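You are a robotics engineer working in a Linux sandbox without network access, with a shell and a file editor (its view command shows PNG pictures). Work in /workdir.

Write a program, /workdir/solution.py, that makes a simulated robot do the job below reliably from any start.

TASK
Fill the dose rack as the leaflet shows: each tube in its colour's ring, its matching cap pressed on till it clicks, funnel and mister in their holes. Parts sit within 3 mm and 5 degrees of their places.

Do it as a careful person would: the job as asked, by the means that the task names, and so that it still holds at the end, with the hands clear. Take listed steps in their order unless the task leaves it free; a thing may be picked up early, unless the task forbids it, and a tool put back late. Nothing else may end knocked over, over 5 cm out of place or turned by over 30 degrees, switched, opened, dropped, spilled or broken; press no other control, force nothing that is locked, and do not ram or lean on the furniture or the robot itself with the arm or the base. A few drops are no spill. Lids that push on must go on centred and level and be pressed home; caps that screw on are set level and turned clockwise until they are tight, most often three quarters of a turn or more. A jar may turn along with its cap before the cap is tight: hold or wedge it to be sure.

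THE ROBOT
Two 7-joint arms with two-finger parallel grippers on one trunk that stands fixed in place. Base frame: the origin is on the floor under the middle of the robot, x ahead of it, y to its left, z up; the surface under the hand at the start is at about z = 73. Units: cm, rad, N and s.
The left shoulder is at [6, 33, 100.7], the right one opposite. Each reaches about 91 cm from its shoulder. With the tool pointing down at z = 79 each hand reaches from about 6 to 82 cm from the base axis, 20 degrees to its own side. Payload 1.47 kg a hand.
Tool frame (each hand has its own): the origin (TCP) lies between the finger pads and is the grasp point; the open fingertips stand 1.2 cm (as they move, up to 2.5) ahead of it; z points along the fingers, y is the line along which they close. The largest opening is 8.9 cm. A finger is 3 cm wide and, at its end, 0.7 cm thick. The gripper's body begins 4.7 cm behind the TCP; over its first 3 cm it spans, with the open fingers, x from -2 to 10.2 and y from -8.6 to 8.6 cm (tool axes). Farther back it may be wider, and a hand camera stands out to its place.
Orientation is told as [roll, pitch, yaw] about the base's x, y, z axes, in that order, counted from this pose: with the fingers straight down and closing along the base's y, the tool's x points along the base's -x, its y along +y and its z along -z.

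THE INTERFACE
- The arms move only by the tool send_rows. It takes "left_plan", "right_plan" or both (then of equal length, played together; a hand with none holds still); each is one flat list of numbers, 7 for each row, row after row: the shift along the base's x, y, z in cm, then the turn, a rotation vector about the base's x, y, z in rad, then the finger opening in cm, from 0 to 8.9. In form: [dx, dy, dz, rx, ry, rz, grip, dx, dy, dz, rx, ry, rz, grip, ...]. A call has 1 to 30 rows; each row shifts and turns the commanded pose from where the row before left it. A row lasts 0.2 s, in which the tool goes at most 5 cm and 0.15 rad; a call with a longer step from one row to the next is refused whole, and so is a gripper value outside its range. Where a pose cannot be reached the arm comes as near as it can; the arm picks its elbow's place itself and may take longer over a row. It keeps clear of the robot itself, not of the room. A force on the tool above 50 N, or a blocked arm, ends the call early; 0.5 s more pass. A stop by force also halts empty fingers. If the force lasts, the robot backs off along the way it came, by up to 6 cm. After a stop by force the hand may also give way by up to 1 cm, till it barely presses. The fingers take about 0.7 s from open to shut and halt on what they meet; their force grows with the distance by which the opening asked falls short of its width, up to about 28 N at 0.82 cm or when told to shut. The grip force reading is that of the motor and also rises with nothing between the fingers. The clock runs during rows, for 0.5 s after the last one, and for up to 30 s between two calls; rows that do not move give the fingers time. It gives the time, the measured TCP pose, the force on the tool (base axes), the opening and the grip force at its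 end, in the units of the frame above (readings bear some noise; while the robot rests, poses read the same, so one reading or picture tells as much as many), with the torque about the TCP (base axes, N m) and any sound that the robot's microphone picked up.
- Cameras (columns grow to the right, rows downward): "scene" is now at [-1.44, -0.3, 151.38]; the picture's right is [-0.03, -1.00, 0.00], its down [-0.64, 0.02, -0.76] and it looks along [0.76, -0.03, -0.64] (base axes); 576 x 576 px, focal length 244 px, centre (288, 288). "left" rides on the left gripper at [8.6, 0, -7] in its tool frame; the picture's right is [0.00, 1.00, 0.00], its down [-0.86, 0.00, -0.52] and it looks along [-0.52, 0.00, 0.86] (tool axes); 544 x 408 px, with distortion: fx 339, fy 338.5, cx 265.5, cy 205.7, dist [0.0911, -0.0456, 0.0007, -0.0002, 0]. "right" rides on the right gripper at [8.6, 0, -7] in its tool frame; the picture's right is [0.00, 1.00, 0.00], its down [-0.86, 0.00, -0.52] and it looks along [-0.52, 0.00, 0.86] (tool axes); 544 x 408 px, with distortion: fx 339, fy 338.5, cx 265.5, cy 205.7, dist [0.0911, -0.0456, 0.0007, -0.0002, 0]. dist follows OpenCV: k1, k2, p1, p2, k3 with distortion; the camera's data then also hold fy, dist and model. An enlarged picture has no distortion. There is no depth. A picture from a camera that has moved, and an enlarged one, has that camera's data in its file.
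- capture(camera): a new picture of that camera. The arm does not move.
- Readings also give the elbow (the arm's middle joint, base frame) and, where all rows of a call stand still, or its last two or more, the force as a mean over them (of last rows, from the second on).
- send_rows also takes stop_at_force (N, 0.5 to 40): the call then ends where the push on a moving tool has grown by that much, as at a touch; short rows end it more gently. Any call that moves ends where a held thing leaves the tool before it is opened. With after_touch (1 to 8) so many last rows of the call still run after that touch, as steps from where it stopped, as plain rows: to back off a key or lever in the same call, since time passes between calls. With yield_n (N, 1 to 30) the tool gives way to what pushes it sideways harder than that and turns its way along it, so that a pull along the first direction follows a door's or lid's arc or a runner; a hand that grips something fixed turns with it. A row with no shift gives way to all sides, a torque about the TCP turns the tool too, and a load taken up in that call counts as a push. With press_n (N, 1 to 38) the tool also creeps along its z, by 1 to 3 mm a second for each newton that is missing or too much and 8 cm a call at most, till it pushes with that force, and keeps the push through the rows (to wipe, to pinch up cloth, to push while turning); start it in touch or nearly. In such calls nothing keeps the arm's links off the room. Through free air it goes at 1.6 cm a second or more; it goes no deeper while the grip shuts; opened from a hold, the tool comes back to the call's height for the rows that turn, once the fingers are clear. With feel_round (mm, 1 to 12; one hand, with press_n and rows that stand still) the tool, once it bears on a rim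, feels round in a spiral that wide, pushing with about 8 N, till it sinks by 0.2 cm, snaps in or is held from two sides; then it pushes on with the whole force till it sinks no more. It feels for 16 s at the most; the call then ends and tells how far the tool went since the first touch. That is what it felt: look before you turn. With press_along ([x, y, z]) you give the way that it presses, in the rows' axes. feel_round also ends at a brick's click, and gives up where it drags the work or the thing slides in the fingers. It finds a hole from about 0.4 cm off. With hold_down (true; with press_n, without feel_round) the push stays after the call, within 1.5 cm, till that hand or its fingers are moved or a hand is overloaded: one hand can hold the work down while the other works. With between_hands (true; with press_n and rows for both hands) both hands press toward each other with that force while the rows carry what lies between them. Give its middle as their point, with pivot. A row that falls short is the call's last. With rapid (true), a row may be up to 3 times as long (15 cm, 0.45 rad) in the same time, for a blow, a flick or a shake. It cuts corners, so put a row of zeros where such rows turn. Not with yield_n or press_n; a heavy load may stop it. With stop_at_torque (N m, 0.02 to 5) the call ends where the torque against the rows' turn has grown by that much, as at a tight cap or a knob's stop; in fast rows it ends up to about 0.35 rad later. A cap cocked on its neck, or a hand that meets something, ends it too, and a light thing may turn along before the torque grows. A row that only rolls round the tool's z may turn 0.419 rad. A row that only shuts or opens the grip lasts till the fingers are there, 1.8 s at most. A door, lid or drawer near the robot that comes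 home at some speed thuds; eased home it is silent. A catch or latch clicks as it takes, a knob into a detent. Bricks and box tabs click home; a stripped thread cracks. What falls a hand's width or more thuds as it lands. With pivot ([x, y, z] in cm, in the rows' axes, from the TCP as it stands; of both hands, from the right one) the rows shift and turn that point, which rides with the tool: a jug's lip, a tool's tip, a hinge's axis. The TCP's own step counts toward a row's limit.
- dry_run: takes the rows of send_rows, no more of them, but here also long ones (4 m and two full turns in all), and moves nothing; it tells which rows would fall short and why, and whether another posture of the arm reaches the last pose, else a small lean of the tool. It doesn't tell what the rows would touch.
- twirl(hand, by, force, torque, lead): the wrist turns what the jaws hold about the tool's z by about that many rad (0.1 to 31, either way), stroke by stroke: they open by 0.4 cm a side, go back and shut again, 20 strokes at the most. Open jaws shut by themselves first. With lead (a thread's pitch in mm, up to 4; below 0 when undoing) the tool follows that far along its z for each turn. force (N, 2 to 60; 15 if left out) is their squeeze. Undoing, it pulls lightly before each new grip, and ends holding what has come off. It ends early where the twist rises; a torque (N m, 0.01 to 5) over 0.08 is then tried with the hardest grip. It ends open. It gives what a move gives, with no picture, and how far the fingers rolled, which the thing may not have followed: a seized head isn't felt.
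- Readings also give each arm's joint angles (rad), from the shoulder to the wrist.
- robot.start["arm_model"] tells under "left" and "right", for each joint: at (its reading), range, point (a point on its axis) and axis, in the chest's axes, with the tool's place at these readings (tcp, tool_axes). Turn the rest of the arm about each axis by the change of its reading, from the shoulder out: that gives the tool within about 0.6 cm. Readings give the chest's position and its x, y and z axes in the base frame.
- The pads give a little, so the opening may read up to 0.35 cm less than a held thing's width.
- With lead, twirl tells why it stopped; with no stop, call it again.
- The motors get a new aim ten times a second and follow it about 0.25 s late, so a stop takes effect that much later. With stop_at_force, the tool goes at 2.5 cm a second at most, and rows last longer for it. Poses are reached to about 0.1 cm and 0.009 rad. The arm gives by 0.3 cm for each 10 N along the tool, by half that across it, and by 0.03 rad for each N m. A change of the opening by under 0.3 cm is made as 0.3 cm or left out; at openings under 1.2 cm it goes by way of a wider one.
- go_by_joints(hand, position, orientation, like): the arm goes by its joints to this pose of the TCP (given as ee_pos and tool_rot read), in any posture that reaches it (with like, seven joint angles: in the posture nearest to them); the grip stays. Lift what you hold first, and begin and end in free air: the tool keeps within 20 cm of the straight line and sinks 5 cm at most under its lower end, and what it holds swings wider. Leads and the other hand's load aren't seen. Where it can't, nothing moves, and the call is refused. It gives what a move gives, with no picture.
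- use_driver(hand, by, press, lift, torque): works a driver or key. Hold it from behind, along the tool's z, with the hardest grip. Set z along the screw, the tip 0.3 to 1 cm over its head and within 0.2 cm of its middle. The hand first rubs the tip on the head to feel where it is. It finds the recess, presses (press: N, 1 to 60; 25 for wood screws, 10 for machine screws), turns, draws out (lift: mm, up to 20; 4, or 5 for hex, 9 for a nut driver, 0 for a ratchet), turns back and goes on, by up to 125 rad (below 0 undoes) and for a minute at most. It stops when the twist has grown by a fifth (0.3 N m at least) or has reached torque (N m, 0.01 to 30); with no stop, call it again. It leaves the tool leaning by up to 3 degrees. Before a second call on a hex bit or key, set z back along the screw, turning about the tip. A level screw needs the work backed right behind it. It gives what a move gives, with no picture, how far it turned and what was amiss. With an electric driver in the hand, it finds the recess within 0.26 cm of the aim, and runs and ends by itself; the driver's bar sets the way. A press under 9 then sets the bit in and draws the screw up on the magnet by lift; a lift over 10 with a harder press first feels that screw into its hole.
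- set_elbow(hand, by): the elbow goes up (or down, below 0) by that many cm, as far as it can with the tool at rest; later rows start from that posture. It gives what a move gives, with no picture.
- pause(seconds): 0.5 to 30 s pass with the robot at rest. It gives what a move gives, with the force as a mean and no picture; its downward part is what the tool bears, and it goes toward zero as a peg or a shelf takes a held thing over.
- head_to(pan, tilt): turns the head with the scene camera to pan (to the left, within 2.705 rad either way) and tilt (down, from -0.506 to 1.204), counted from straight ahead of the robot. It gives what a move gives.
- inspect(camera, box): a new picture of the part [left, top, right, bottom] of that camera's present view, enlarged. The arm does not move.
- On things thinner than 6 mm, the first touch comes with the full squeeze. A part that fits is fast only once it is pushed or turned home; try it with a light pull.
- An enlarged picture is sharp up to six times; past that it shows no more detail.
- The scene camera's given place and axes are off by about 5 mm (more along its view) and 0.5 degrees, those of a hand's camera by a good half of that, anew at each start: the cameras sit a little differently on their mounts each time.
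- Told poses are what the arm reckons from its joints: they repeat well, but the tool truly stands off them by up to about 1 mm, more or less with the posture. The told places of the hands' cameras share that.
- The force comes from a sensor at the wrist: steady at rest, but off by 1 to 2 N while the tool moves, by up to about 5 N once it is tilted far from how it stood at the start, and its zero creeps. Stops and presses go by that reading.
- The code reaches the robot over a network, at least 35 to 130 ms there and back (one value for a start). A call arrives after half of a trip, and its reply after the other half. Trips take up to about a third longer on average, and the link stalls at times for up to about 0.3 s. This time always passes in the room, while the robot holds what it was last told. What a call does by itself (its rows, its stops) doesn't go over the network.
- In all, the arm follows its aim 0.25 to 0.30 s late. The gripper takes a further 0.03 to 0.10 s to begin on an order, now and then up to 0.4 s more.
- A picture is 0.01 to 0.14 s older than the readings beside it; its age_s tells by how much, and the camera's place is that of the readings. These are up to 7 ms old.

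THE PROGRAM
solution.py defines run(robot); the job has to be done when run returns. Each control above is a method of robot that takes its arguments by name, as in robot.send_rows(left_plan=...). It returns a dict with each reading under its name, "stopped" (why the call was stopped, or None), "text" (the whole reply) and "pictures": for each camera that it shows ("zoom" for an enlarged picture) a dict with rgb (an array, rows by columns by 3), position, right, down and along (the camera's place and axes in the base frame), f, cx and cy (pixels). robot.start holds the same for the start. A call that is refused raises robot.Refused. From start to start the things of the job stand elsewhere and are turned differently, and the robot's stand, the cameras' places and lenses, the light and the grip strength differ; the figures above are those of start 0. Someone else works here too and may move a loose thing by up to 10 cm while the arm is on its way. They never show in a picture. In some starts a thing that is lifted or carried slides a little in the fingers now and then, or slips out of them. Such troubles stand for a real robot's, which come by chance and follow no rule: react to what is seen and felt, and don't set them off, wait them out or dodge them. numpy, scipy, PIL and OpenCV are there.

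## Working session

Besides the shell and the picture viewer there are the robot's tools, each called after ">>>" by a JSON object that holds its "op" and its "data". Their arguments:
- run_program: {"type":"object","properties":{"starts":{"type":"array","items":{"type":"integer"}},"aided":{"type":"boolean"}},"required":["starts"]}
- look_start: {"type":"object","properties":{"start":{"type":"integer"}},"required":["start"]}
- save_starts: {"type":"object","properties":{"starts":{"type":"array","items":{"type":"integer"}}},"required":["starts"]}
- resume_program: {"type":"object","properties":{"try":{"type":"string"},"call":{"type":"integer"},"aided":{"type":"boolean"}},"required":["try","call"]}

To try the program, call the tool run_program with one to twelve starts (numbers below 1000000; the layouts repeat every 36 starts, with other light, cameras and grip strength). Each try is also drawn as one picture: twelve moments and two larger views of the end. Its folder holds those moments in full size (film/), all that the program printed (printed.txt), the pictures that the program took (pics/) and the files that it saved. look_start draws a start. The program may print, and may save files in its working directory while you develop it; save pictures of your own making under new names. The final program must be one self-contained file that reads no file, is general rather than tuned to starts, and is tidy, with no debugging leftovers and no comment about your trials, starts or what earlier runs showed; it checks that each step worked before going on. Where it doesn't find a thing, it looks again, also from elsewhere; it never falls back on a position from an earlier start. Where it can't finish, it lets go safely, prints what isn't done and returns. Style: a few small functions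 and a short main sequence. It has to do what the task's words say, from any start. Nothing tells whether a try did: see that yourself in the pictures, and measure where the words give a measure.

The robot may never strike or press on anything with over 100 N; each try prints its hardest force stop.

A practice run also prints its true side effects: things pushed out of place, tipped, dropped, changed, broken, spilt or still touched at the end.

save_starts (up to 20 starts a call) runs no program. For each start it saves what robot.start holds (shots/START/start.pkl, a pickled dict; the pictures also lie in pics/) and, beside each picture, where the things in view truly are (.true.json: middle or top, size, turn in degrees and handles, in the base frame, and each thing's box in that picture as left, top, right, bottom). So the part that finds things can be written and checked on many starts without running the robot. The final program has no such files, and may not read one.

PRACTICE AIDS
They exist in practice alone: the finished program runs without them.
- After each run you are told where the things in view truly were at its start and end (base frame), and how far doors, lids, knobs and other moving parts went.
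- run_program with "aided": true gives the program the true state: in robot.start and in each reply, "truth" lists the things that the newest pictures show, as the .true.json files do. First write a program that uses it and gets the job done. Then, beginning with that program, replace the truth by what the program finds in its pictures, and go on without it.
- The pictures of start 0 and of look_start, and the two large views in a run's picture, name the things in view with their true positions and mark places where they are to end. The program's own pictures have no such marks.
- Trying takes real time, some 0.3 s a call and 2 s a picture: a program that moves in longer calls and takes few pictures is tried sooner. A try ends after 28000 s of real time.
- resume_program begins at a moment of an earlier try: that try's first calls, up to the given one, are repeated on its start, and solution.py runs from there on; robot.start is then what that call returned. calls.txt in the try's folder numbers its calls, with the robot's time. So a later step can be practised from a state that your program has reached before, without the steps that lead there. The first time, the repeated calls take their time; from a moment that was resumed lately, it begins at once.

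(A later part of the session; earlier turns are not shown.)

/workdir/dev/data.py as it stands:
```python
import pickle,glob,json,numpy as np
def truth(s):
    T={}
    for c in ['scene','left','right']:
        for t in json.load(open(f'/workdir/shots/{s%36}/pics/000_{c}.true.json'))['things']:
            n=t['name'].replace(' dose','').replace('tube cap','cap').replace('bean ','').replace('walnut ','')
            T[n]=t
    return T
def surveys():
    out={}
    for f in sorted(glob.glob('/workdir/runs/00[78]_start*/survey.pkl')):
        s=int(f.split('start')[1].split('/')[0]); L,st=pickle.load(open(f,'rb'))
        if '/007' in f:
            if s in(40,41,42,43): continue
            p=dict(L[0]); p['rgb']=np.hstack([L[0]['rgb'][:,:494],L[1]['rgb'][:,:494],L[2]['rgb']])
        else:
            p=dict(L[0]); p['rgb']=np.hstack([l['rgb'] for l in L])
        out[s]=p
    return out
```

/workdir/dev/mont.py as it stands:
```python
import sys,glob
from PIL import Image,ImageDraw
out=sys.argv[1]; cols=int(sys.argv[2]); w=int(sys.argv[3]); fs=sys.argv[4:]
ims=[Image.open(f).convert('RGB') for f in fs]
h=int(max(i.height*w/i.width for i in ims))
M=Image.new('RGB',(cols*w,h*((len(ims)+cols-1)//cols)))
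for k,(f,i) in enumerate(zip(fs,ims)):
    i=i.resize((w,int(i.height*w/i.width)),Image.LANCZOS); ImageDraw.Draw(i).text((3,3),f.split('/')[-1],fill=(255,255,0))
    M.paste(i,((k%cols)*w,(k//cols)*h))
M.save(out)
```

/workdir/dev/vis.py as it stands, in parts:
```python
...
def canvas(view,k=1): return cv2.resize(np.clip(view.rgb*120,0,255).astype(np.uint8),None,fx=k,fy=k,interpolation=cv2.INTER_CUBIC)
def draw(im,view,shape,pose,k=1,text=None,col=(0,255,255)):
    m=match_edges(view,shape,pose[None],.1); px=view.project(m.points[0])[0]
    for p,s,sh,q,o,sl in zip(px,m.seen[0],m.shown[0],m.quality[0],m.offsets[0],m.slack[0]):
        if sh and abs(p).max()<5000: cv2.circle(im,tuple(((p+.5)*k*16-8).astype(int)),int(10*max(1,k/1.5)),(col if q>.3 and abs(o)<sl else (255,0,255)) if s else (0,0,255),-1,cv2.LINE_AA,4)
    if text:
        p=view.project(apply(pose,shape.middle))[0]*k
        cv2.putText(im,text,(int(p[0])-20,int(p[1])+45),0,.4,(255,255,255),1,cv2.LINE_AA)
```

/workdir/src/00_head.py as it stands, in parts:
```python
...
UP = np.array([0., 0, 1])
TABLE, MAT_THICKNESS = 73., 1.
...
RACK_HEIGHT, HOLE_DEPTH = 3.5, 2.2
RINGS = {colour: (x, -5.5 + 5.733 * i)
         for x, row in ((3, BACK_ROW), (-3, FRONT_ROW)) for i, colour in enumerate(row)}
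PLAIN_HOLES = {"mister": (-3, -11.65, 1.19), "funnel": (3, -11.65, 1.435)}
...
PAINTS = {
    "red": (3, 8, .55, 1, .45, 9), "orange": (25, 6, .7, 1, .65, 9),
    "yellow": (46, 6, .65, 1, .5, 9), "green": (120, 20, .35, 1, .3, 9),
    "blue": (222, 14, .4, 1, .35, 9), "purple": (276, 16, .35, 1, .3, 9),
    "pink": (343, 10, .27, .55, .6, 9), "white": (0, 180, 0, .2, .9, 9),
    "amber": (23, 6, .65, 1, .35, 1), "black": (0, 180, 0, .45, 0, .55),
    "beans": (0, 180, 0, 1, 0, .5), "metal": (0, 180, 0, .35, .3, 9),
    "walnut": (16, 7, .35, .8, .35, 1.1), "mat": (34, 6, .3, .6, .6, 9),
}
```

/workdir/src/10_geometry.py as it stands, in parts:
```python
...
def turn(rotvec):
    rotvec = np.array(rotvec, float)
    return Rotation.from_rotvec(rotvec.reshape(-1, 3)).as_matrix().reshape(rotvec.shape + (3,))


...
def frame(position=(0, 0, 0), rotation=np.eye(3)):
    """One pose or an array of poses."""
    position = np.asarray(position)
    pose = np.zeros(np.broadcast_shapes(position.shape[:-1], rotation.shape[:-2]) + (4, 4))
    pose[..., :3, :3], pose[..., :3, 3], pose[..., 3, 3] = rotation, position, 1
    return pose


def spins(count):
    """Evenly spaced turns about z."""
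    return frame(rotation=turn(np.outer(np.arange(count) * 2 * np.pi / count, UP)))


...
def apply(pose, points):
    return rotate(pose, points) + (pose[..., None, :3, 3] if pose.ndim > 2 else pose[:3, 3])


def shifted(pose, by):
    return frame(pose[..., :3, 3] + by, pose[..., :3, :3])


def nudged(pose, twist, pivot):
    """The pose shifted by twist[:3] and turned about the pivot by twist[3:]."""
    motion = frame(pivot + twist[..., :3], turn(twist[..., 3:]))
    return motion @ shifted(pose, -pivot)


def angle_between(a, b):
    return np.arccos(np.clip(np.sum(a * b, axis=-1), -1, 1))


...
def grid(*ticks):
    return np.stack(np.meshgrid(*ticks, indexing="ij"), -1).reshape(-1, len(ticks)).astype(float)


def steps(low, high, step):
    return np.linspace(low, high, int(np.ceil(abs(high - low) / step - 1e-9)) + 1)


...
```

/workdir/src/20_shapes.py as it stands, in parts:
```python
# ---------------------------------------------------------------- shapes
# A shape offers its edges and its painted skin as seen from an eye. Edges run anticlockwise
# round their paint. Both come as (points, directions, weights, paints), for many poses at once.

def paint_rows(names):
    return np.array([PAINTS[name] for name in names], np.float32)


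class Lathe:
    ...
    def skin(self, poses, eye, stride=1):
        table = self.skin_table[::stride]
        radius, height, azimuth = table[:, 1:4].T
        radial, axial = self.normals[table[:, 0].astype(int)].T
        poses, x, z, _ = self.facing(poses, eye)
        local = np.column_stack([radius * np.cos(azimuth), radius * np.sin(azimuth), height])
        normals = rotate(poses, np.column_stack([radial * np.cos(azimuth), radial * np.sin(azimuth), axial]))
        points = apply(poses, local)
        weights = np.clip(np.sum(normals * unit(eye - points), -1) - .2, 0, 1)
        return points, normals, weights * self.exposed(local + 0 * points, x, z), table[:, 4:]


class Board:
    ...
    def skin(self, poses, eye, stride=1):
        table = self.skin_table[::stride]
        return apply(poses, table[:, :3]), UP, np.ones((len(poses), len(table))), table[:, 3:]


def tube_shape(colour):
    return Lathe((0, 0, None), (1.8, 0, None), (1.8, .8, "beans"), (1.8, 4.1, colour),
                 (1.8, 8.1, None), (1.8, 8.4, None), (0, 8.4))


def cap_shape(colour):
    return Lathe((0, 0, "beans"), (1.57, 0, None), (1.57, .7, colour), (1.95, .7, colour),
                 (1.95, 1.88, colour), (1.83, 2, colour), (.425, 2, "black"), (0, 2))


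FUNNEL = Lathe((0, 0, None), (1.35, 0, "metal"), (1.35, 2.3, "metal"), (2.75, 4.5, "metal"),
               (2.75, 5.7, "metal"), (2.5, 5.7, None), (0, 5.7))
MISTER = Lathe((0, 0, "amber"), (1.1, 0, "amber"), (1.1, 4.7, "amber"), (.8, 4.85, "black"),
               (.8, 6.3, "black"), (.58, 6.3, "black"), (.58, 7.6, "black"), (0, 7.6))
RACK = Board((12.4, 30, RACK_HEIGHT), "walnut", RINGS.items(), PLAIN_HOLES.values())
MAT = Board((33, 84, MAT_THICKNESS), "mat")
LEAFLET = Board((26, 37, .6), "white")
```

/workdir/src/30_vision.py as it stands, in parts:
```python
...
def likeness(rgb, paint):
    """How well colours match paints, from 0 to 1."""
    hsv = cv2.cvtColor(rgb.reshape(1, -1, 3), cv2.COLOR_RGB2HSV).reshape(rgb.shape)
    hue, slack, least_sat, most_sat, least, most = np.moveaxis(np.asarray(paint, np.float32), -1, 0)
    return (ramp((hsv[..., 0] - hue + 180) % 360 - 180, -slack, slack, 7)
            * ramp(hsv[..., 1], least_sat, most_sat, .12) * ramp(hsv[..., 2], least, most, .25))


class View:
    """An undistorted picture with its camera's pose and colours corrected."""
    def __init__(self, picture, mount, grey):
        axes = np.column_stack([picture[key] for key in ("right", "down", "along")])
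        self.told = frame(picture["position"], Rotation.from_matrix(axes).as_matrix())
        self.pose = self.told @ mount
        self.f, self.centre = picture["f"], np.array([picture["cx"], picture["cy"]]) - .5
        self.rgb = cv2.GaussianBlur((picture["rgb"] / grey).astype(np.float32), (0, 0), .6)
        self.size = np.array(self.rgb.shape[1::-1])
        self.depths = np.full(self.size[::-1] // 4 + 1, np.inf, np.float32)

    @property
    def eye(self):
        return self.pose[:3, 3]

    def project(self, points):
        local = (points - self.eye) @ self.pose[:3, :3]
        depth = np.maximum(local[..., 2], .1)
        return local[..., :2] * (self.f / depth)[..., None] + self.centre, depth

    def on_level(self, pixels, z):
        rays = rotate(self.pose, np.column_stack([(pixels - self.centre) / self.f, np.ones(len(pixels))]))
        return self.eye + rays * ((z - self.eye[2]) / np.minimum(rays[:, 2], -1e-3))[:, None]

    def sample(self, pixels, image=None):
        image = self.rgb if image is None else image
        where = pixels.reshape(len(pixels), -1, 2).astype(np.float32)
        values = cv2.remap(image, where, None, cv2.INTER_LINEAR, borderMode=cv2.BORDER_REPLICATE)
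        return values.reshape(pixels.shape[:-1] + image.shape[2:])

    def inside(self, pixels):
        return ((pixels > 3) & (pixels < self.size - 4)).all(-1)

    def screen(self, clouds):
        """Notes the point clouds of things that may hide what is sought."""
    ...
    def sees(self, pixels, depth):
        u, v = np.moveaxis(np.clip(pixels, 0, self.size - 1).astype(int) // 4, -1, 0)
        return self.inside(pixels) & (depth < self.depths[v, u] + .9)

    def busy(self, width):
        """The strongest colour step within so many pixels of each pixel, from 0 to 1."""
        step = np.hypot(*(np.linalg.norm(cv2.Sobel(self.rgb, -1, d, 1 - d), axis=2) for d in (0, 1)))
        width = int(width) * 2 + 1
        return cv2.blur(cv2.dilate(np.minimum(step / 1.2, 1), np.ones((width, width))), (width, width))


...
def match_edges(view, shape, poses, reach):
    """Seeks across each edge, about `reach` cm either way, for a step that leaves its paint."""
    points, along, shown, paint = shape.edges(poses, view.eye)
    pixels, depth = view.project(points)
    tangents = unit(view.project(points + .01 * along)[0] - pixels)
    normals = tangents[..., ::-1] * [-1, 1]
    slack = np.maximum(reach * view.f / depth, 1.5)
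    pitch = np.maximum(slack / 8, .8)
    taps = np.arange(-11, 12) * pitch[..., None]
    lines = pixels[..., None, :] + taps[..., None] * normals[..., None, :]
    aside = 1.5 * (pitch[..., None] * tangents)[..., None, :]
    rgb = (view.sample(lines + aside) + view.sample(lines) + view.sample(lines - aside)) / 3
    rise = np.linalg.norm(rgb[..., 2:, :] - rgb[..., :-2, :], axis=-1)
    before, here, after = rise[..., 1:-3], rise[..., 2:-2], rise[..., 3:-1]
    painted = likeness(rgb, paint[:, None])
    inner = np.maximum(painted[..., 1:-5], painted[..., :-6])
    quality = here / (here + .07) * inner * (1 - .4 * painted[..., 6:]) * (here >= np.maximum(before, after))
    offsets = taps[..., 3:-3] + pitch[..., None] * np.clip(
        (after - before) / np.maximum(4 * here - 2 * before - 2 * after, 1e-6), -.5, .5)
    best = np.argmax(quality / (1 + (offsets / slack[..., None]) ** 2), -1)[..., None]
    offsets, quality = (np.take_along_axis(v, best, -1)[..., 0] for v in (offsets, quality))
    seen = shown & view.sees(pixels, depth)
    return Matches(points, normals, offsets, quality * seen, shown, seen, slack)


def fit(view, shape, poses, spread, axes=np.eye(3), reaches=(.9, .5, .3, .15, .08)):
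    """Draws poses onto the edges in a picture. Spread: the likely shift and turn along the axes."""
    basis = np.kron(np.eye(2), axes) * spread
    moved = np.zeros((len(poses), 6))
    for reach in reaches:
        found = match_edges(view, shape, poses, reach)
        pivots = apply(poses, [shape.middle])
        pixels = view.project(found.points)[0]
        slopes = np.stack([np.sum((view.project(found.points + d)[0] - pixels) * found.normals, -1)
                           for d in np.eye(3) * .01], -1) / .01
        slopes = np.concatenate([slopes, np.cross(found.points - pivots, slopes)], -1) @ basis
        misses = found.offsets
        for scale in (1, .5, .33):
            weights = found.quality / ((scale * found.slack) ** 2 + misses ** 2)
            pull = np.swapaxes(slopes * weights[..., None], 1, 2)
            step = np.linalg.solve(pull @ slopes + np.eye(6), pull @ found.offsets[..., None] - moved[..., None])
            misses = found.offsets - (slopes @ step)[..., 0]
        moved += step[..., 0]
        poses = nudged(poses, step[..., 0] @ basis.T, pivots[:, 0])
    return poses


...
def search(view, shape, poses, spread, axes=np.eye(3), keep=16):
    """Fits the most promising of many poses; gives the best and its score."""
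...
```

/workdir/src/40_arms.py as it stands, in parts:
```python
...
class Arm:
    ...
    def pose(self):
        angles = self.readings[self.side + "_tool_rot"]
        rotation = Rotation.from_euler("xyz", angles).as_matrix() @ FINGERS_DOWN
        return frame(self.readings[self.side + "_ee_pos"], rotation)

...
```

View /workdir/mine/m.png

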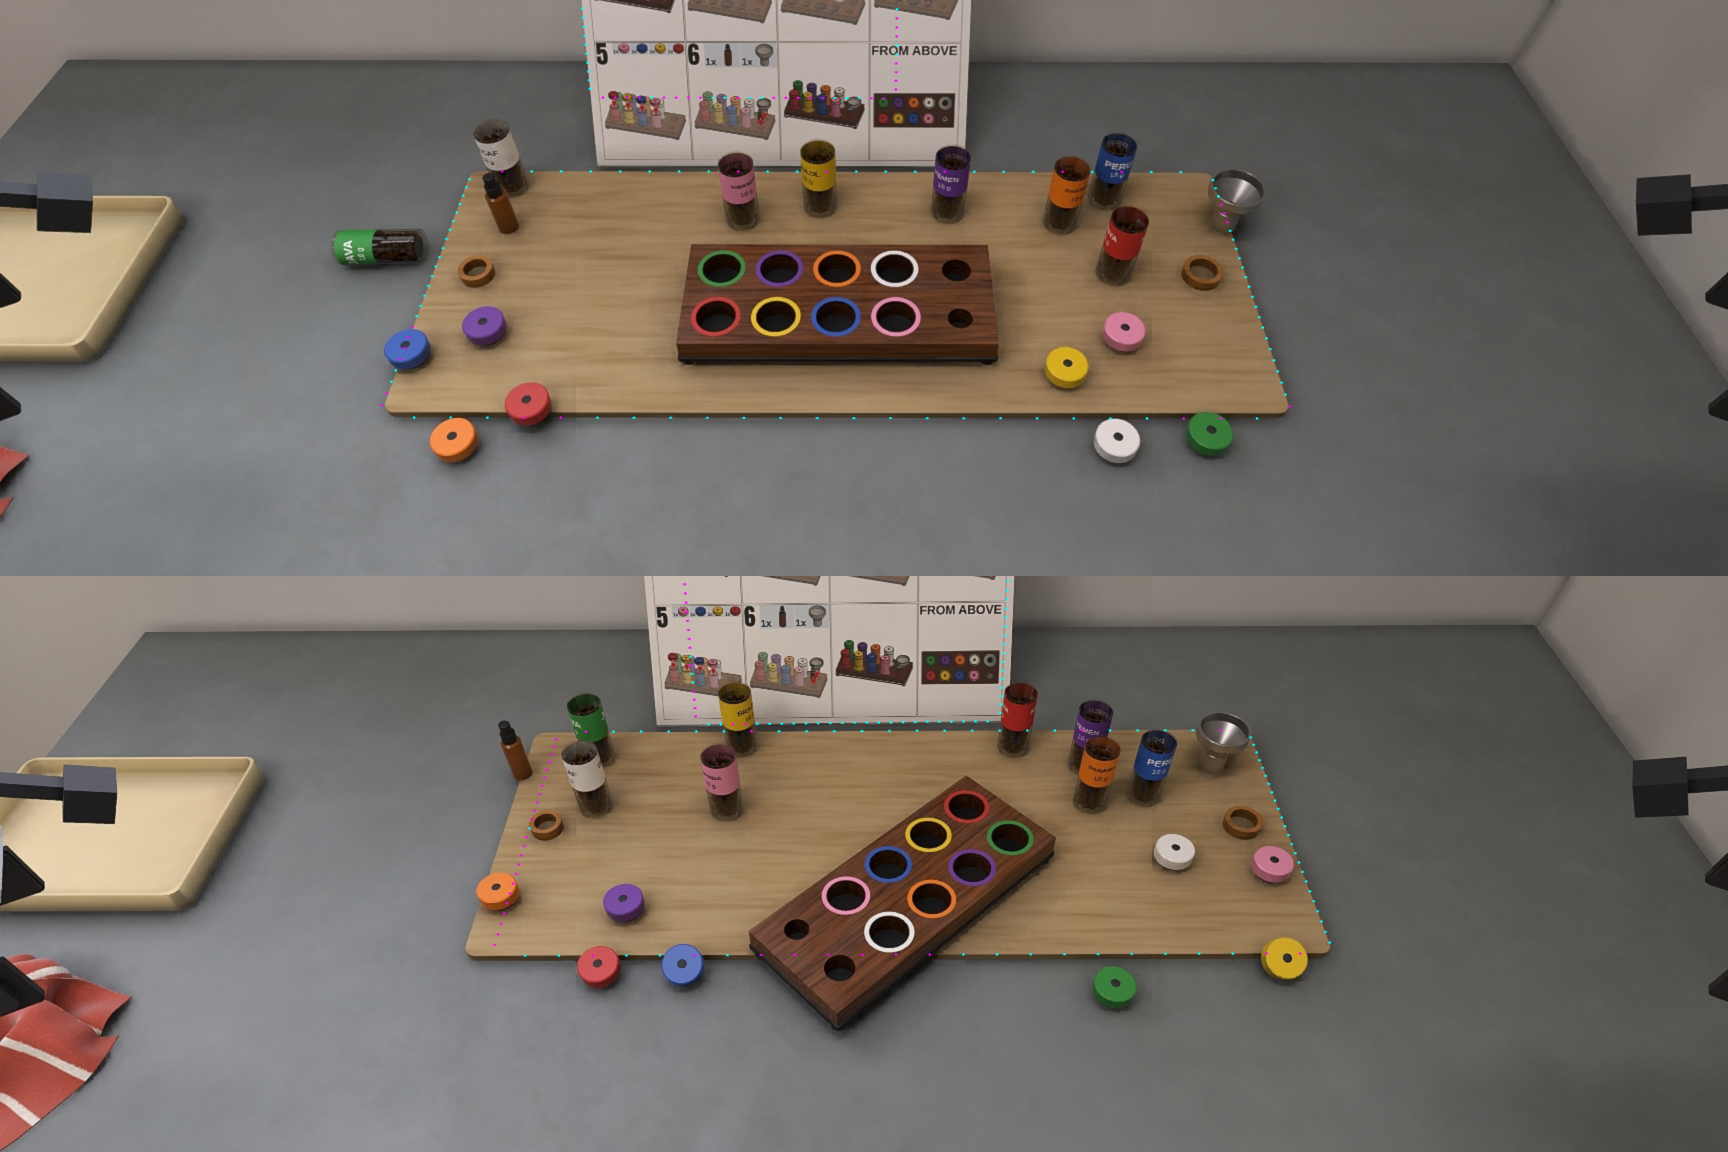

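```bash
cd /workdir; sed -i 's/MAT = Board((33, 84, MAT_THICKNESS)/MAT = Board((32.4, 84, MAT_THICKNESS)/; s/LEAFLET = Board((26, 37, .6), "white")/LEAFLET = Board((30.6, 43, .6), "paper")/' src/20_shapes.py
sed -i 's/"mat": (34, 6, .3, .6, .6, 9),/"mat": (34, 6, .3, .6, .6, 9),\n    "paper": (0, 180, 0, .2, 1.25, 9),/' src/00_head.py
cat > src/35_parts.py <<'E'
# ---------------------------------------------------------------- parts

@dataclass(eq=False)
class Part:
    name: str
    shape: Lathe
    paint: str
    mark: float             # the height of the middle of that paint
    band: tuple             # the radius where it is gripped, and the heights between which
    tilts: tuple            # of its axis, at rest
    slot: np.ndarray        # its place in the rack's frame
    sunk: float             # how far it goes into that place
    pose: np.ndarray = None
    placed: bool = False
    failures: list = field(default_factory=list)

    @property
    def cloud(self):
        return apply(self.pose, self.shape.hull)

    @property
    def centre(self):
        return apply(self.pose, self.shape.middle)

    def rests(self, headings):
        """Poses in which it rests on the plane z = 0 with its middle over the origin."""
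        poses = np.vstack([spins(headings if 0 < tilt < 3 else 1) @ frame(rotation=turn([0, tilt, 0]))
                           for tilt in self.tilts])
        feet = -apply(poses, [self.shape.middle])[:, 0]
        feet[:, 2] = -apply(poses, self.shape.hull)[..., 2].min(1)
        return shifted(poses, feet)


def all_parts():
    lying, over = np.pi / 2, np.pi
    parts = []
    for colour, (x, y) in RINGS.items():
        parts += [Part(f"{colour} tube", tube_shape(colour), colour, 6.1, (1.8, 0, 8.4), (0, lying, over),
                       frame([x, y, -HOLE_DEPTH]), HOLE_DEPTH),
                  Part(f"{colour} cap", cap_shape(colour), colour, 1.5, (1.95, .7, 2), (0, lying, over),
                       frame([x, y, 7.7 - HOLE_DEPTH]), .7)]
    slots = {name: frame([x, y, -HOLE_DEPTH]) for name, (x, y, _) in PLAIN_HOLES.items()}
    parts += [Part("mister", MISTER, "amber", 2.4, (1.1, 0, 4.7), (0, lying), slots["mister"], HOLE_DEPTH),
              Part("funnel", FUNNEL, "metal", 4.6, (2.75, 4.5, 5.7), (0, 1.27, over), slots["funnel"], HOLE_DEPTH)]
    return {part.name: part for part in parts}


E
cat > src/50_bench.py <<'E'
# ---------------------------------------------------------------- the bench

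def painted_pixels(view, paint, pitch):
    pixels = grid(np.arange(4, view.size[0] - 4, pitch), np.arange(4, view.size[1] - 4, pitch))
    return pixels[likeness(view.sample(pixels[:, None]), PAINTS[paint])[:, 0] > .6]


def on_table(points):
    return (points[:, 0] > 15) & (points[:, 0] < 98) & (abs(points[:, 1]) < 72)


class Bench:
    """What is known of the things on the table."""

    def __init__(self):
        self.parts = all_parts()
        self.rack = self.mat = self.leaflet = None

    def known(self):
        return [part for part in self.parts.values() if part.pose is not None]

    def clouds(self, *without):
        fixed = [apply(pose, shape.hull) for pose, shape in ((self.rack, RACK), (self.leaflet, LEAFLET))
                 if pose is not None and shape not in without]
        return fixed + [part.cloud for part in self.known() if part not in without]

    def mat_margin(self, points):
        """How far points lie inside the mat's edge."""
        return np.min(MAT.half - abs(apply(np.linalg.inv(self.mat), points)[..., :2]), -1)

    def level(self, points):
        return TABLE + MAT_THICKNESS * (self.mat_margin(points) > 0)

    def find_board(self, view, shape, paint, z, turns, spread):
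        points = view.on_level(painted_pixels(view, paint, 6), z)
        points = points[on_table(points)]
        if not len(points):
            return None, 0
        spots = np.median(points, 0) + grid(steps(-9, 9, 1), steps(-9, 9, 1), [0])
        poses = frame(spots[:, None], turn(np.outer(turns, UP)))
        return search(view, shape, poses.reshape(-1, 4, 4), spread)

    def find_mat_and_leaflet(self, view):
        view.screen([])
        mat, match = self.find_board(view, MAT, "mat", TABLE + MAT_THICKNESS, steps(-.12, .12, .03),
                                     [2, 2, .01, 1e-4, 1e-4, .05])
        if match > .2:
            self.mat = mat
            leaning = mat @ frame([27, 0, 12.3], turn([0, -1.05, 0]))
            poses = shifted(leaning, grid(steps(-5, 5, .5), steps(-20, 20, .5), [0]))
            self.leaflet = search(view, LEAFLET, poses, [2, 2, .1, 1e-3, .03, .03])[0]

    def find_part(self, view, part):
        """Seeks a part all over a picture, however it may rest."""
        scale = view.f / (view.eye[2] - TABLE) * .7
        pixels = painted_pixels(view, part.paint, .6 * scale)
        pixels = pixels[on_table(view.on_level(pixels, TABLE + 2))]
        if part.paint in ("white", "metal") and len(pixels):
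            pixels = pixels[view.sample(pixels[:, None], view.busy(.6 * scale))[:, 0] > .6]
        view.screen(self.clouds(part))
        poses = []
        for rest in part.rests(16):
            mark = apply(rest, part.mark * UP)
            spots = view.on_level(pixels, mark[2] + self.level(view.on_level(pixels, mark[2] + TABLE)))
            poses.append(shifted(rest, spots[view.sees(*view.project(spots))] - mark))
        poses = np.vstack(poses)
        if not len(poses):
            return None, 0
        return search(view, part.shape, poses, [1, 1, .15, .06, .06, .3], keep=24)
E
cat > /tmp/a.py <<'E'
exec(open('/workdir/dev/vis.py').read())
S=surveys()
ims=[]
for s in [int(a) for a in sys.argv[1:]] or S:
    p=S[s]; v=View(p,np.eye(4),1.)
    g=np.median(v.sample(v.project(grid(np.arange(32,42),np.arange(-35,35),[73]))[0]),0)
    v=View(p,np.eye(4),g); T=truth(s); b=Bench(); t0=time.time()
    R,sc=b.find_board(v,RACK,'walnut',77.5,np.arange(72)*np.pi/36,[2,2,1,.03,.03,.2])
    r=T['rack']; v=View(p,frame(v.pose[:3,:3].T@(np.array(r['centre'])+1.75*R[:3,2]-R[:3,3])),g)
    b.rack=shifted(R,np.array(r['centre'])+1.75*R[:3,2]-R[:3,3])
    b.find_mat_and_leaflet(v)
    out=f'{s} leaf {(b.leaflet-b.mat)[:3,3].round(1)} '; im=canvas(v); draw(im,v,MAT,b.mat); draw(im,v,LEAFLET,b.leaflet)
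    sc={}
    for k in range(2):
        for n,part in b.parts.items():
            if k and sc[n]>.55: continue
            P,sc[n]=b.find_part(v,part); part.pose=P if sc[n]>(.3 if k else .5) else None; part.last=P
    for n,part in b.parts.items():
        v.screen(b.clouds(part)); P=part.last
        draw(im,v,part.shape,P,text=f'{n} {sc[n]:.2f}')
        tilt=np.degrees(angle_between(P[:3,2],UP))
        if n in T:
            e=np.linalg.norm(apply(P,part.shape.middle)-T[n]['centre'])
            if e>.8 or abs(tilt-T[n]['tilt'])>15 or sc[n]<.5: out+=f"\n    {n} sc {sc[n]:.2f} err {e:.1f} tilt {tilt:.0f}/{T[n]['tilt']}"
        elif sc[n]<.5 or tilt>35: out+=f"\n    {n} sc {sc[n]:.2f} tilt {tilt:.0f} at {P[:3,3].round()}"
    print(f'{time.time()-t0:.1f}s',out); Image.fromarray(im).save(f'mine/d{s}.png')
E
python /tmp/a.py
```

```text
5.7s 36 leaf [27.3  7.  11.9] 
    orange cap sc 0.52 tilt 84 at [54. 31. 76.]
    purple tube sc 0.65 err 1.6 tilt 1/0
    mister sc 0.63 err 4.2 tilt 83/0
    funnel sc 0.36 err 53.4 tilt 72/0
5.4s 37 leaf [25.6  7.  12.2] 
    white cap sc 0.42 tilt 96 at [84. 31. 75.]
    red cap sc 0.82 err 1.2 tilt 1/0
    funnel sc 0.35 err 50.4 tilt 5/0
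5.4s 38 leaf [26.5  5.6 12.1] 
    mister sc 0.63 err 4.4 tilt 83/0
    funnel sc 0.31 err 70.4 tilt 70/73Traceback (most recent call last):
  File "/tmp/a.py", line 17, in <module>
    P,sc[n]=b.find_part(v,part); part.pose=P if sc[n]>(.3 if k else .5) else None; part.last=P
            ~~~~~~~~~~~^^^^^^^^
  File "/workdir/src/50_bench.py", line 56, in find_part
    pixels = painted_pixels(view, part.paint, .6 * scale)
  File "/workdir/src/50_bench.py", line 5, in painted_pixels
    return pixels[likeness(view.sample(pixels[:, None]), PAINTS[paint])[:, 0] > .6]
                           ~~~~~~~~~~~^^^^^^^^^^^^^^^^^
  File "/workdir/src/30_vision.py", line 43, in sample
    values = cv2.remap(image, where, None, cv2.INTER_LINEAR, borderMode=cv2.BORDER_REPLICATE)
cv2.error: OpenCV(4.12.0) /io/opencv/modules/imgproc/src/imgwarp.cpp:1713: error: (-215:Assertion failed) dst.cols < SHRT_MAX && dst.rows < SHRT_MAX && src.cols < SHRT_MAX && src.rows < SHRT_MAX in function 'remap'
```

```bash
cd /workdir; python - <<'E'
s=open('src/30_vision.py').read()
a=s.index('        where = pixels.reshape(len(pixels)'); b=s.index('    def inside')
s=s[:a]+'''        count = pixels.size // 2
        where = np.resize(pixels.astype(np.float32), (count // 512 + 1, 512, 2))
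        values = cv2.remap(image, where, None, cv2.INTER_LINEAR, borderMode=cv2.BORDER_REPLICATE)
        return values.reshape(where.size // 2, -1)[:count].reshape(pixels.shape[:-1] + image.shape[2:])

'''+s[b:]
open('src/30_vision.py','w').write(s)
s=open('src/50_bench.py').read()
s=s.replace("view.sample(pixels[:, None]), PAINTS[paint])[:, 0]","view.sample(pixels), PAINTS[paint])").replace("view.sample(pixels[:, None], view.busy(.6 * scale))[:, 0]","view.sample(pixels, view.busy(.6 * scale))")
open('src/50_bench.py','w').write(s)
E
cp /tmp/a.py dev/t_detect.py; python dev/t_detect.py 36 37 38 39 52 54; python dev/mont.py mine/m.png 1 1728 mine/d36.png mine/d37.png mine/d38.png
```

```text
5.4s 36 leaf [27.3  7.  11.9] 
    orange cap sc 0.52 tilt 84 at [54. 31. 76.]
    purple tube sc 0.65 err 1.6 tilt 1/0
    mister sc 0.63 err 4.2 tilt 83/0
    funnel sc 0.36 err 53.4 tilt 72/0
5.5s 37 leaf [25.6  7.  12.2] 
    white cap sc 0.42 tilt 96 at [84. 31. 75.]
    red cap sc 0.82 err 1.2 tilt 1/0
    funnel sc 0.35 err 50.4 tilt 5/0
5.3s 38 leaf [26.5  5.6 12.1] 
    mister sc 0.63 err 4.4 tilt 83/0
    funnel sc 0.31 err 70.4 tilt 70/73
6.2s 39 leaf [27.9  4.4 11.9] 
    white cap sc 0.58 tilt 85 at [ 83. -18.  75.]
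    orange cap sc 0.34 tilt 84 at [41. 15. 75.]
    green tube sc 0.65 err 1.4 tilt 1/0
    red cap sc 0.56 err 1.0 tilt 82/0
    mister sc 0.50 err 4.0 tilt 86/0
    funnel sc 0.35 err 44.0 tilt 72/0
5.4s 52 leaf [26.2  7.1 11.9] 
    orange cap sc 0.34 tilt 80 at [42. 37. 75.]
    purple cap sc 0.33 tilt 89 at [55. 37. 76.]
    mister sc 0.64 err 4.6 tilt 82/0
    funnel sc 0.32 err 60.7 tilt 71/0
7.3s 54 leaf [27.6  8.8 12. ] 
    white tube sc 0.49 err 0.2 tilt 94/90
    white cap sc 0.64 tilt 86 at [ 46. -47.  76.]
    purple tube sc 0.60 err 1.8 tilt 2/0
    blue cap sc 0.34 err 0.6 tilt 84/25
    mister sc 0.51 err 3.9 tilt 89/0
    funnel sc 0.38 err 0.5 tilt 74/72
```

View /workdir/mine/m.png

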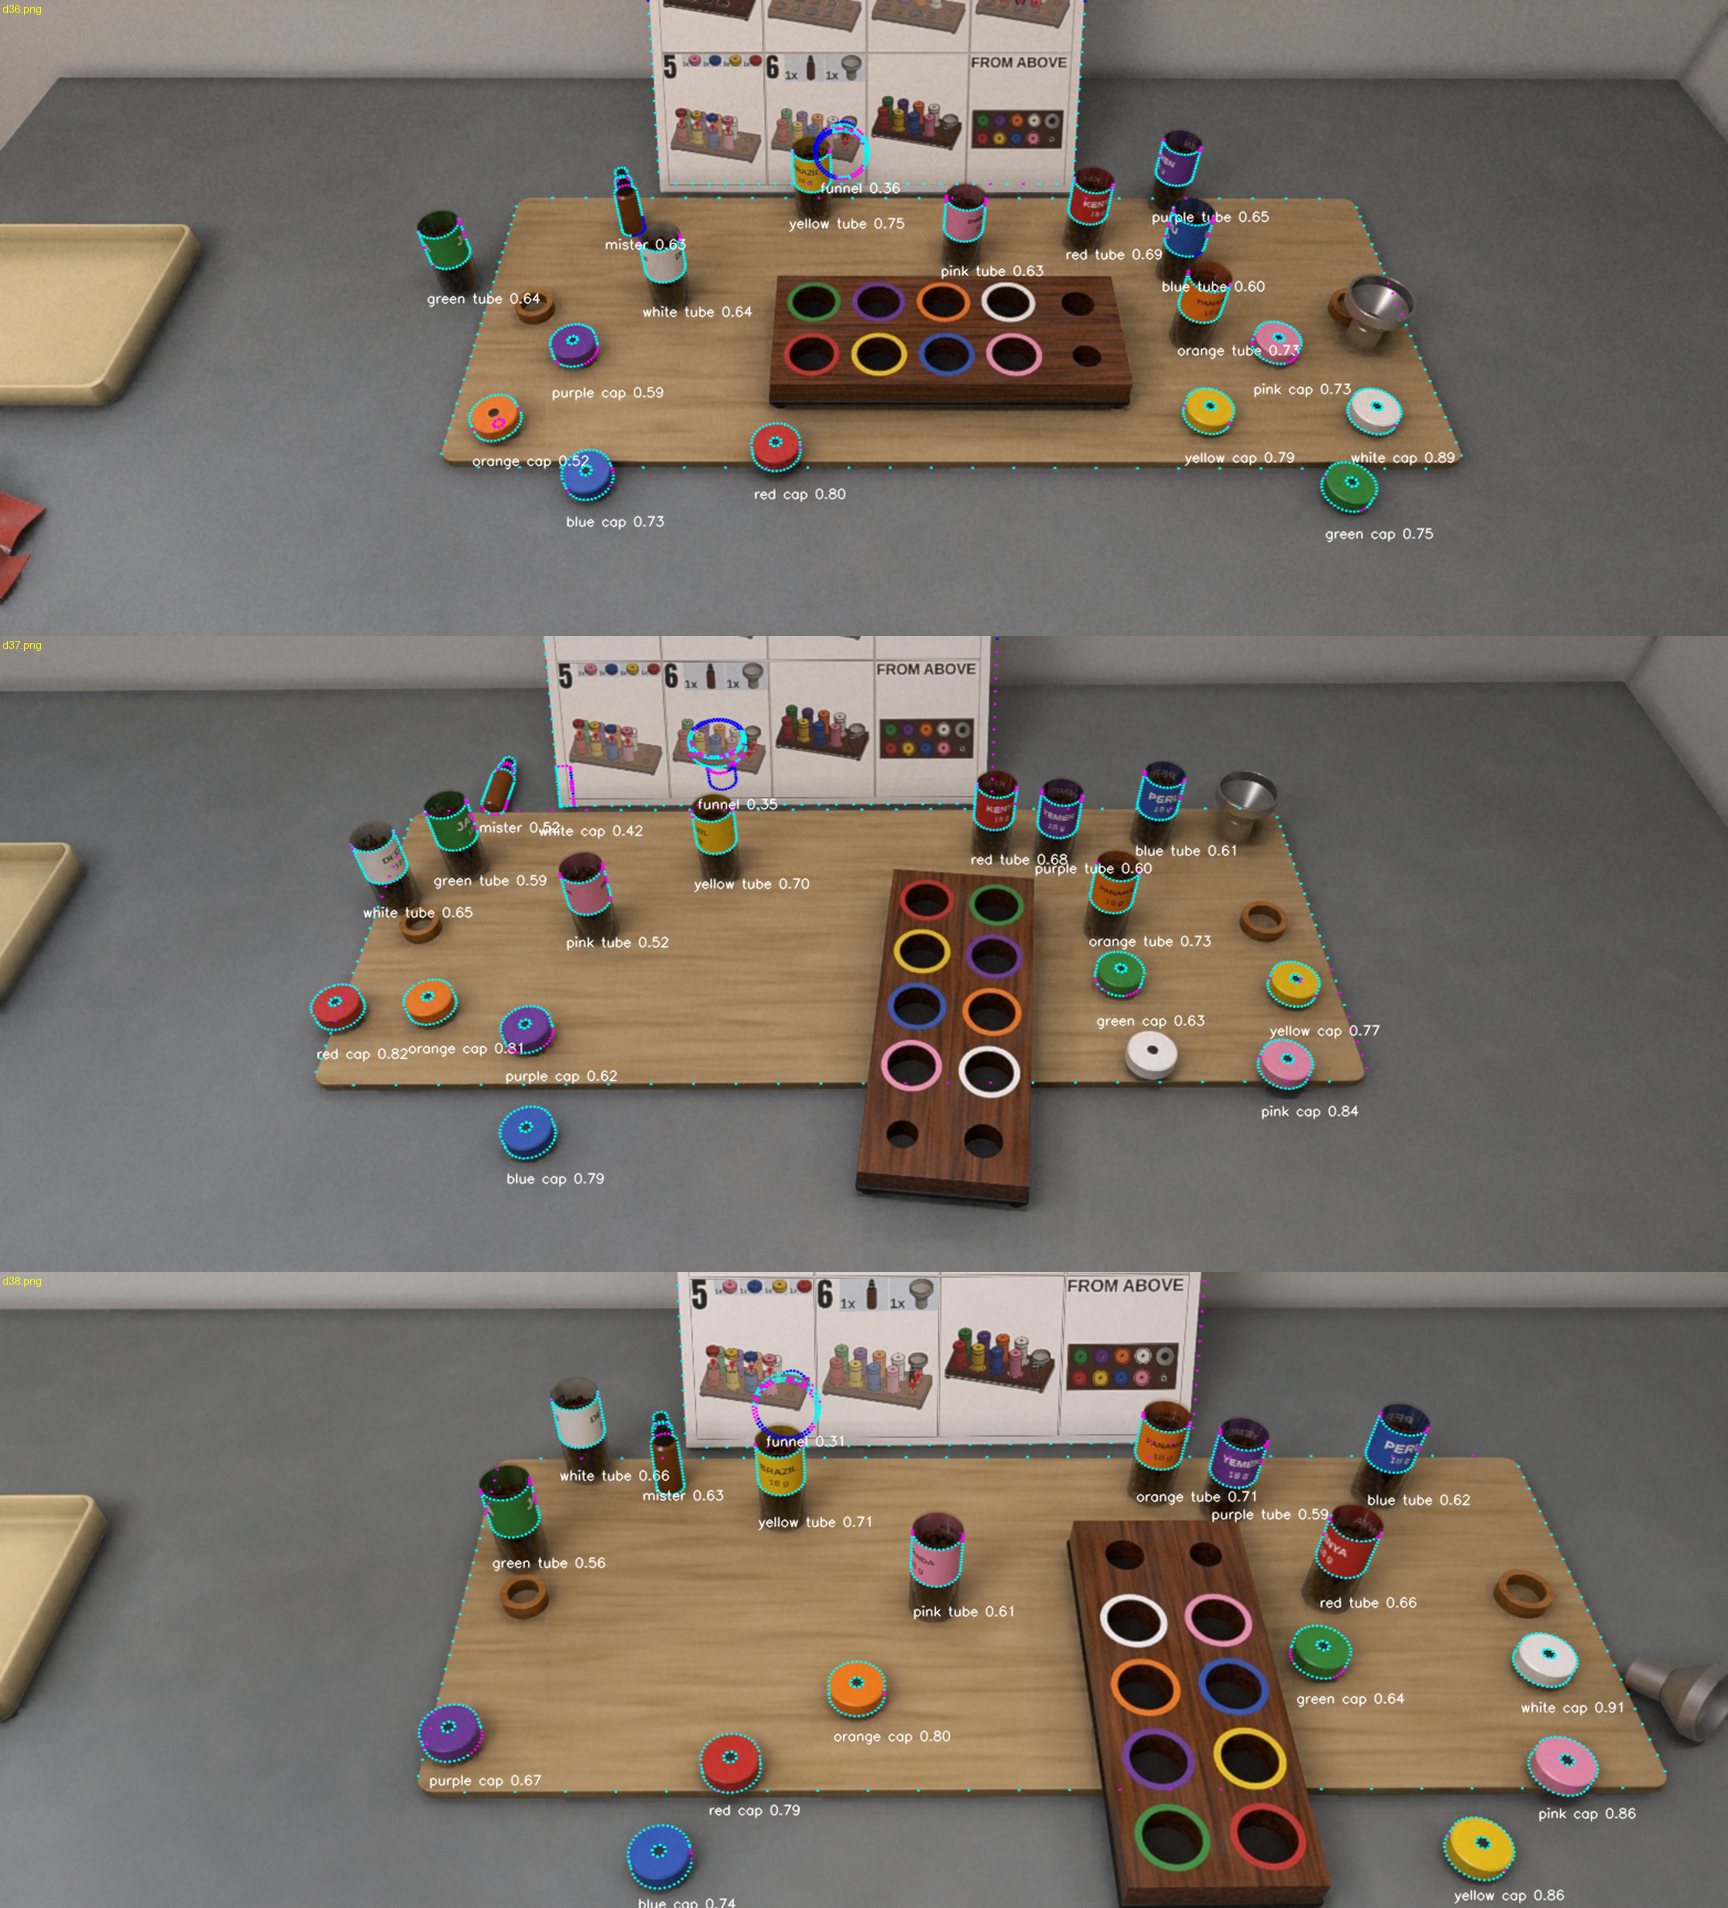

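```bash
cd /workdir; python - <<'E'
s=open('src/30_vision.py').read()
a=s.index('    rgb = (view.sample(lines + aside)'); b=s.index('    offsets = taps[..., 3:-3]')
s=s[:a]+'''    ahead, behind = view.sample(lines + aside), view.sample(lines - aside)
    rgb = (ahead + behind + view.sample(lines)) / 3
    rise = np.linalg.norm(rgb[..., 2:, :] - rgb[..., :-2, :], axis=-1)
    before, here, after = rise[..., 1:-3], rise[..., 2:-2], rise[..., 3:-1]
    askew = np.linalg.norm(ahead - behind, axis=-1)[..., 3:-3]
    painted = likeness(rgb, paint[:, None])
    quality = (here ** 2 / (here ** 2 + askew ** 2 + .05 ** 2) * (here >= np.maximum(before, after))
               * np.maximum(painted[..., 1:-5], painted[..., :-6])
               * (1 - .4 * painted[..., 6:] * (paint[:, 1:2] < 90)))
'''+s[b:]
a=s.index('def fit(')
s=s[:a]+'''def slopes_of(view, found, pivots):
    """How the matched edges move across themselves, in pixels, with a twist about the pivots."""
    pixels = view.project(found.points)[0]
    slopes = np.stack([np.sum((view.project(found.points + d)[0] - pixels) * found.normals, -1)
                       for d in np.eye(3) * .01], -1) / .01
    return np.concatenate([slopes, np.cross(found.points - pivots, slopes)], -1)


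def fit(views, shape, poses, spread, axes=np.eye(3), reaches=(.9, .5, .3, .15, .08)):
    """Draws poses onto the edges in pictures. Spread: the likely shift and turn along the axes."""
    basis = np.kron(np.eye(2), axes) * spread
    moved = np.zeros((len(poses), 6, 1))
    for reach in reaches:
        pivots = apply(poses, [shape.middle])
        found = [match_edges(view, shape, poses, reach) for view in views]
        slopes = np.hstack([slopes_of(view, f, pivots) for view, f in zip(views, found)]) @ basis
        offsets, quality, slack = (np.hstack(v)[..., None]
                                   for v in zip(*((f.offsets, f.quality, f.slack) for f in found)))
        misses = offsets
        for scale in (1, .5, .33):
            pull = np.swapaxes(slopes * quality / ((scale * slack) ** 2 + misses ** 2), 1, 2)
            step = np.linalg.solve(pull @ slopes + np.eye(6), pull @ offsets - moved)
            misses = offsets - slopes @ step
        moved += step
        poses = nudged(poses, step[..., 0] @ basis.T, pivots[:, 0])
    return poses


def mean_seen(values, seen, shown):
    """The mean over what is seen; a mostly hidden thing earns less."""
    return np.sum(values * seen, -1) / np.maximum(np.maximum(seen.sum(-1), .45 * shown.sum(-1)), 1e-6)


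def skin_score(view, shape, poses, stride=1):
    points, weights, paint = shape.skin(poses, view.eye, stride)
    pixels, depth = view.project(points)
    return mean_seen(likeness(view.sample(pixels), paint), weights * view.sees(pixels, depth), weights)


def score(views, shape, poses):
    """How well poses explain pictures (0 to 1), and the most of their outline that is in sight."""
    scores, sights = [], []
    for view in views:
        found = match_edges(view, shape, poses, .1)
        edges = mean_seen(found.quality / (1 + (found.offsets / found.slack) ** 4), found.seen, found.shown)
        scores.append(edges * skin_score(view, shape, poses))
        sights.append(found.seen.sum(-1) / np.maximum(found.shown.sum(-1), 1))
    return np.average(scores, 0, np.square(sights) + 1e-9), np.max(sights, 0)


def promising(view, shape, poses, keep):
    """A few distinct poses out of many, by a rough comparison with a picture."""
    if len(poses) <= keep:
        return poses
    rough = np.concatenate([skin_score(view, shape, some, 3)
                            for some in np.array_split(poses, len(poses) // 3000 + 1)])
    order = np.argsort(-rough)[:3000]
    poses = poses[order]
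    points, _, shown, _ = shape.edges(poses, view.eye, 3)
    pixels, depth = view.project(points)
    busy = view.sample(pixels, view.busy(.15 * view.f / np.median(depth)))
    rough = rough[order] * mean_seen(busy, shown & view.sees(pixels, depth), shown) ** 2
    places, chosen = apply(poses, shape.hull[[0, -1]]), []
    for _ in range(keep):
        chosen.append(np.argmax(rough))
        rough *= np.minimum(np.linalg.norm(places - places[chosen[-1]], axis=-1).max(1) / 2, 1) ** .2
    return poses[chosen]


def best_fit(views, shape, poses, spread, axes=np.eye(3)):
    poses = fit(views, shape, poses, spread, axes)
    scores = score(views, shape, poses)[0]
    return poses[np.argmax(scores)], scores.max()


'''
s=s.replace('''        self.depths = np.full(self.size[::-1] // 4 + 1, np.inf, np.float32)
''','''        self.depths = np.full(self.size[::-1] // 4 + 1, np.inf, np.float32)
        self.steps = np.hypot(*(np.linalg.norm(cv2.Sobel(self.rgb, -1, d, 1 - d), axis=2) for d in (0, 1)))
''').replace('''        step = np.hypot(*(np.linalg.norm(cv2.Sobel(self.rgb, -1, d, 1 - d), axis=2) for d in (0, 1)))
        width = int(width) * 2 + 1
        return cv2.blur(cv2.dilate(np.minimum(step / 1.2, 1), np.ones((width, width))), (width, width))
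''','''        size = (int(width) * 2 + 1,) * 2
        return cv2.blur(cv2.dilate(np.minimum(self.steps, 1), np.ones(size)), size)
''')
open('src/30_vision.py','w').write(s)
s=open('src/20_shapes.py').read()
s=s.replace("return points, normals, weights * self","return points, weights * self").replace("return apply(poses, table[:, :3]), UP, np.ones","return apply(poses, table[:, :3]), np.ones")
s=s.replace("""Edges run anticlockwise
# round their paint. Both come as (points, directions, weights, paints), for many poses at once.

def paint_rows(names):
    return np.array([PAINTS[name] for name in names], np.float32)

""","""Edges run anticlockwise
# round their paint. Both come as points with weights and paints, for many poses at once.
""")
open('src/20_shapes.py','w').write(s)
s=open('src/35_parts.py').read()
a=s.index('    def rests'); b=s.index('def all_parts')
s=s[:a]+'''    def rests(self, tilt, headings):
        """Poses in which it rests on the plane z = 0 with its middle over the origin."""
        poses = spins(headings if 0 < tilt < 3 else 1) @ frame(rotation=turn([0, tilt, 0]))
        feet = -apply(poses, [self.shape.middle])[:, 0]
        feet[:, 2] = -apply(poses, self.shape.hull)[..., 2].min(1)
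        return shifted(poses, feet)


'''+s[b:]
open('src/35_parts.py','w').write(s)
s=open('src/50_bench.py').read()
a=s.index('        return search(view, shape, poses.reshape')
s=s[:a]+'''        return best_fit([view], shape, promising(view, shape, poses.reshape(-1, 4, 4), 16), spread)

    def find_mat_and_leaflet(self, view):
        view.screen([])
        mat, match = self.find_board(view, MAT, "mat", TABLE + MAT_THICKNESS, steps(-.12, .12, .03),
                                     [2, 2, .01, 1e-4, 1e-4, .05])
        if match > .2:
            self.mat = mat
            leaning = mat @ frame([27, 0, 12.3], turn([0, -1.05, 0]))
            poses = promising(view, LEAFLET, shifted(leaning, grid(steps(-4, 4, .5), steps(-20, 20, .5), [0])), 24)
            self.leaflet = best_fit([view], LEAFLET, poses, [2, 2, .1, 1e-3, .03, .03])[0]

    def open_ground(self, points):
        """Whether points lie over the table and not in or behind the leaflet."""
        _, across, ahead = apply(np.linalg.inv(self.leaflet), points).T
        return on_table(points) & ((abs(across) > LEAFLET.half[1]) | (ahead > 2))

    def guesses(self, view, part):
        """Likely poses of a part anywhere in a picture, however it may rest."""
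        scale = view.f / (view.eye[2] - TABLE) * .7
        pixels = painted_pixels(view, part.paint, .6 * scale)
        if part.paint in ("white", "metal"):
            pixels = pixels[view.sample(pixels, view.busy(.6 * scale)) > .6]
        for tilt in part.tilts:
            rests = part.rests(tilt, 16)
            marks = apply(rests, [part.mark * UP])
            height = marks[0, 0, 2]
            spots = view.on_level(pixels, height + self.level(view.on_level(pixels, height + self.mat[2, 3])))
            spots = spots[self.open_ground(spots) & view.sees(*view.project(spots))]
            yield promising(view, part.shape, shifted(rests[:, None], spots - marks).reshape(-1, 4, 4), 6)

    def find_part(self, views, part):
        for view in views:
            view.screen(self.clouds(part))
        poses = np.vstack([poses for view in views for poses in self.guesses(view, part)])
        if not len(poses):
            return None, 0
        return best_fit(views, part.shape, poses, [1, 1, .2, .06, .06, .3])
'''
open('src/50_bench.py','w').write(s)
s=open('dev/t_detect.py').read().replace("b.find_part(v,part)","b.find_part([v],part)").replace("e>.8","e>1.2")
open('dev/t_detect.py','w').write(s)
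E
python dev/t_detect.py
```

```text
5.6s 36 leaf [27.4  7.  11.9] 
    mister sc 0.67 err 4.3 tilt 83/0
    funnel sc 0.55 err 4.6 tilt 176/0
4.8s 37 leaf [27.   7.4 12. ] 
    red cap sc 0.92 err 1.3 tilt 1/0
    funnel sc 0.49 err 6.9 tilt 176/0
5.6s 38 leaf [27.6  5.8 12.2] 
    mister sc 0.59 err 4.3 tilt 90/0
    funnel sc 0.37 err 70.2 tilt 2/73
6.1s 39 leaf [28.   4.4 11.8] 
    green tube sc 0.69 err 1.4 tilt 1/0
    mister sc 0.54 err 3.9 tilt 87/0
    funnel sc 0.50 err 4.9 tilt 176/0
6.2s 44 leaf [27.9 -5.4 12.1] 
    pink cap sc 0.89 err 1.6 tilt 1/0
    mister sc 0.69 err 4.1 tilt 84/0
    funnel sc 0.53 err 2.3 tilt 1/0
5.9s 45 leaf [28.   1.2 12.1] 
    orange cap sc 0.39 tilt 177 at [ 62. -45.  76.]
    mister sc 0.71 err 3.9 tilt 88/0
    funnel sc 0.51 err 7.1 tilt 175/0
4.9s 46 leaf [27.6  1.7 11.8] 
    mister sc 0.53 err 3.9 tilt 92/0
    funnel sc 0.59 err 1.8 tilt 1/0
5.0s 47 leaf [27.2  7.1 12. ] 
    blue tube sc 0.64 err 3.6 tilt 179/0
    mister sc 0.64 err 4.1 tilt 88/0
    funnel sc 0.55 err 5.8 tilt 176/0
5.8s 41 leaf [27.4  7.2 12. ] 
4.3s 43 leaf [27.2  7.4 12. ] 
    blue tube sc 0.62 err 3.4 tilt 179/0
    mister sc 0.73 err 4.1 tilt 84/0
5.9s 48 leaf [28.2  7.1 11.8] 
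    orange cap sc 0.42 tilt 176 at [ 61. -40.  76.]
    green tube sc 0.58 err 4.0 tilt 178/0
    mister sc 0.68 err 4.3 tilt 86/0
    funnel sc 0.48 err 0.3 tilt 2/0
5.5s 49 leaf [27.4  7.1 12.1] 
    mister sc 0.64 err 4.4 tilt 81/0
    funnel sc 0.54 err 5.5 tilt 176/0
5.1s 52 leaf [26.3  7.1 11.9] 
    mister sc 0.69 err 4.7 tilt 83/0
    funnel sc 0.48 err 6.0 tilt 176/0
4.7s 53 leaf [27.8  7.3 12. ] 
    purple tube sc 0.49 err 4.7 tilt 179/0
    yellow cap sc 0.64 err 0.8 tilt 8/29
    mister sc 0.70 err 5.6 tilt 78/0
    funnel sc 0.50 tilt 177 at [ 81. -41.  80.]
5.9s 54 leaf [27.7  8.8 12. ] 
    blue cap sc 0.52 err 0.7 tilt 2/25
    mister sc 0.58 err 3.9 tilt 90/0
    funnel sc 0.46 err 0.8 tilt 1/72
4.8s 55 leaf [28.2  0.9 11.9] 
    orange cap sc 0.45 tilt 176 at [ 62. -35.  76.]
    green cap sc 0.58 err 0.7 tilt 4/30
    mister sc 0.58 err 4.7 tilt 85/0
    funnel sc 0.54 err 5.6 tilt 66/0
4.4s 56 leaf [27.   7.4 12. ] 
    purple cap sc 0.49 tilt 3 at [44. 27. 73.]
    funnel sc 0.46 err 6.1 tilt 177/0
5.5s 57 leaf [27.4  6.6 12. ] 
    orange cap sc 0.42 tilt 177 at [ 61. -50.  76.]
    green tube sc 0.56 err 3.9 tilt 179/0
    blue tube sc 0.58 err 4.2 tilt 178/0
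    mister sc 0.34 err 0.7 tilt 95/90
    funnel sc 0.51 err 6.5 tilt 175/0
4.1s 63 leaf [27.4  7.3 12. ] 
    mister sc 0.10 err 80.8 tilt 90/0
    funnel sc 0.44 err 65.7 tilt 72/72
4.5s 64 leaf [26.8 10.8 12.1] 
    orange cap sc 0.45 tilt 176 at [ 66. -30.  76.]
    green tube sc 0.55 err 4.8 tilt 179/0
    mister sc 0.09 err 0.9 tilt 89/90
```

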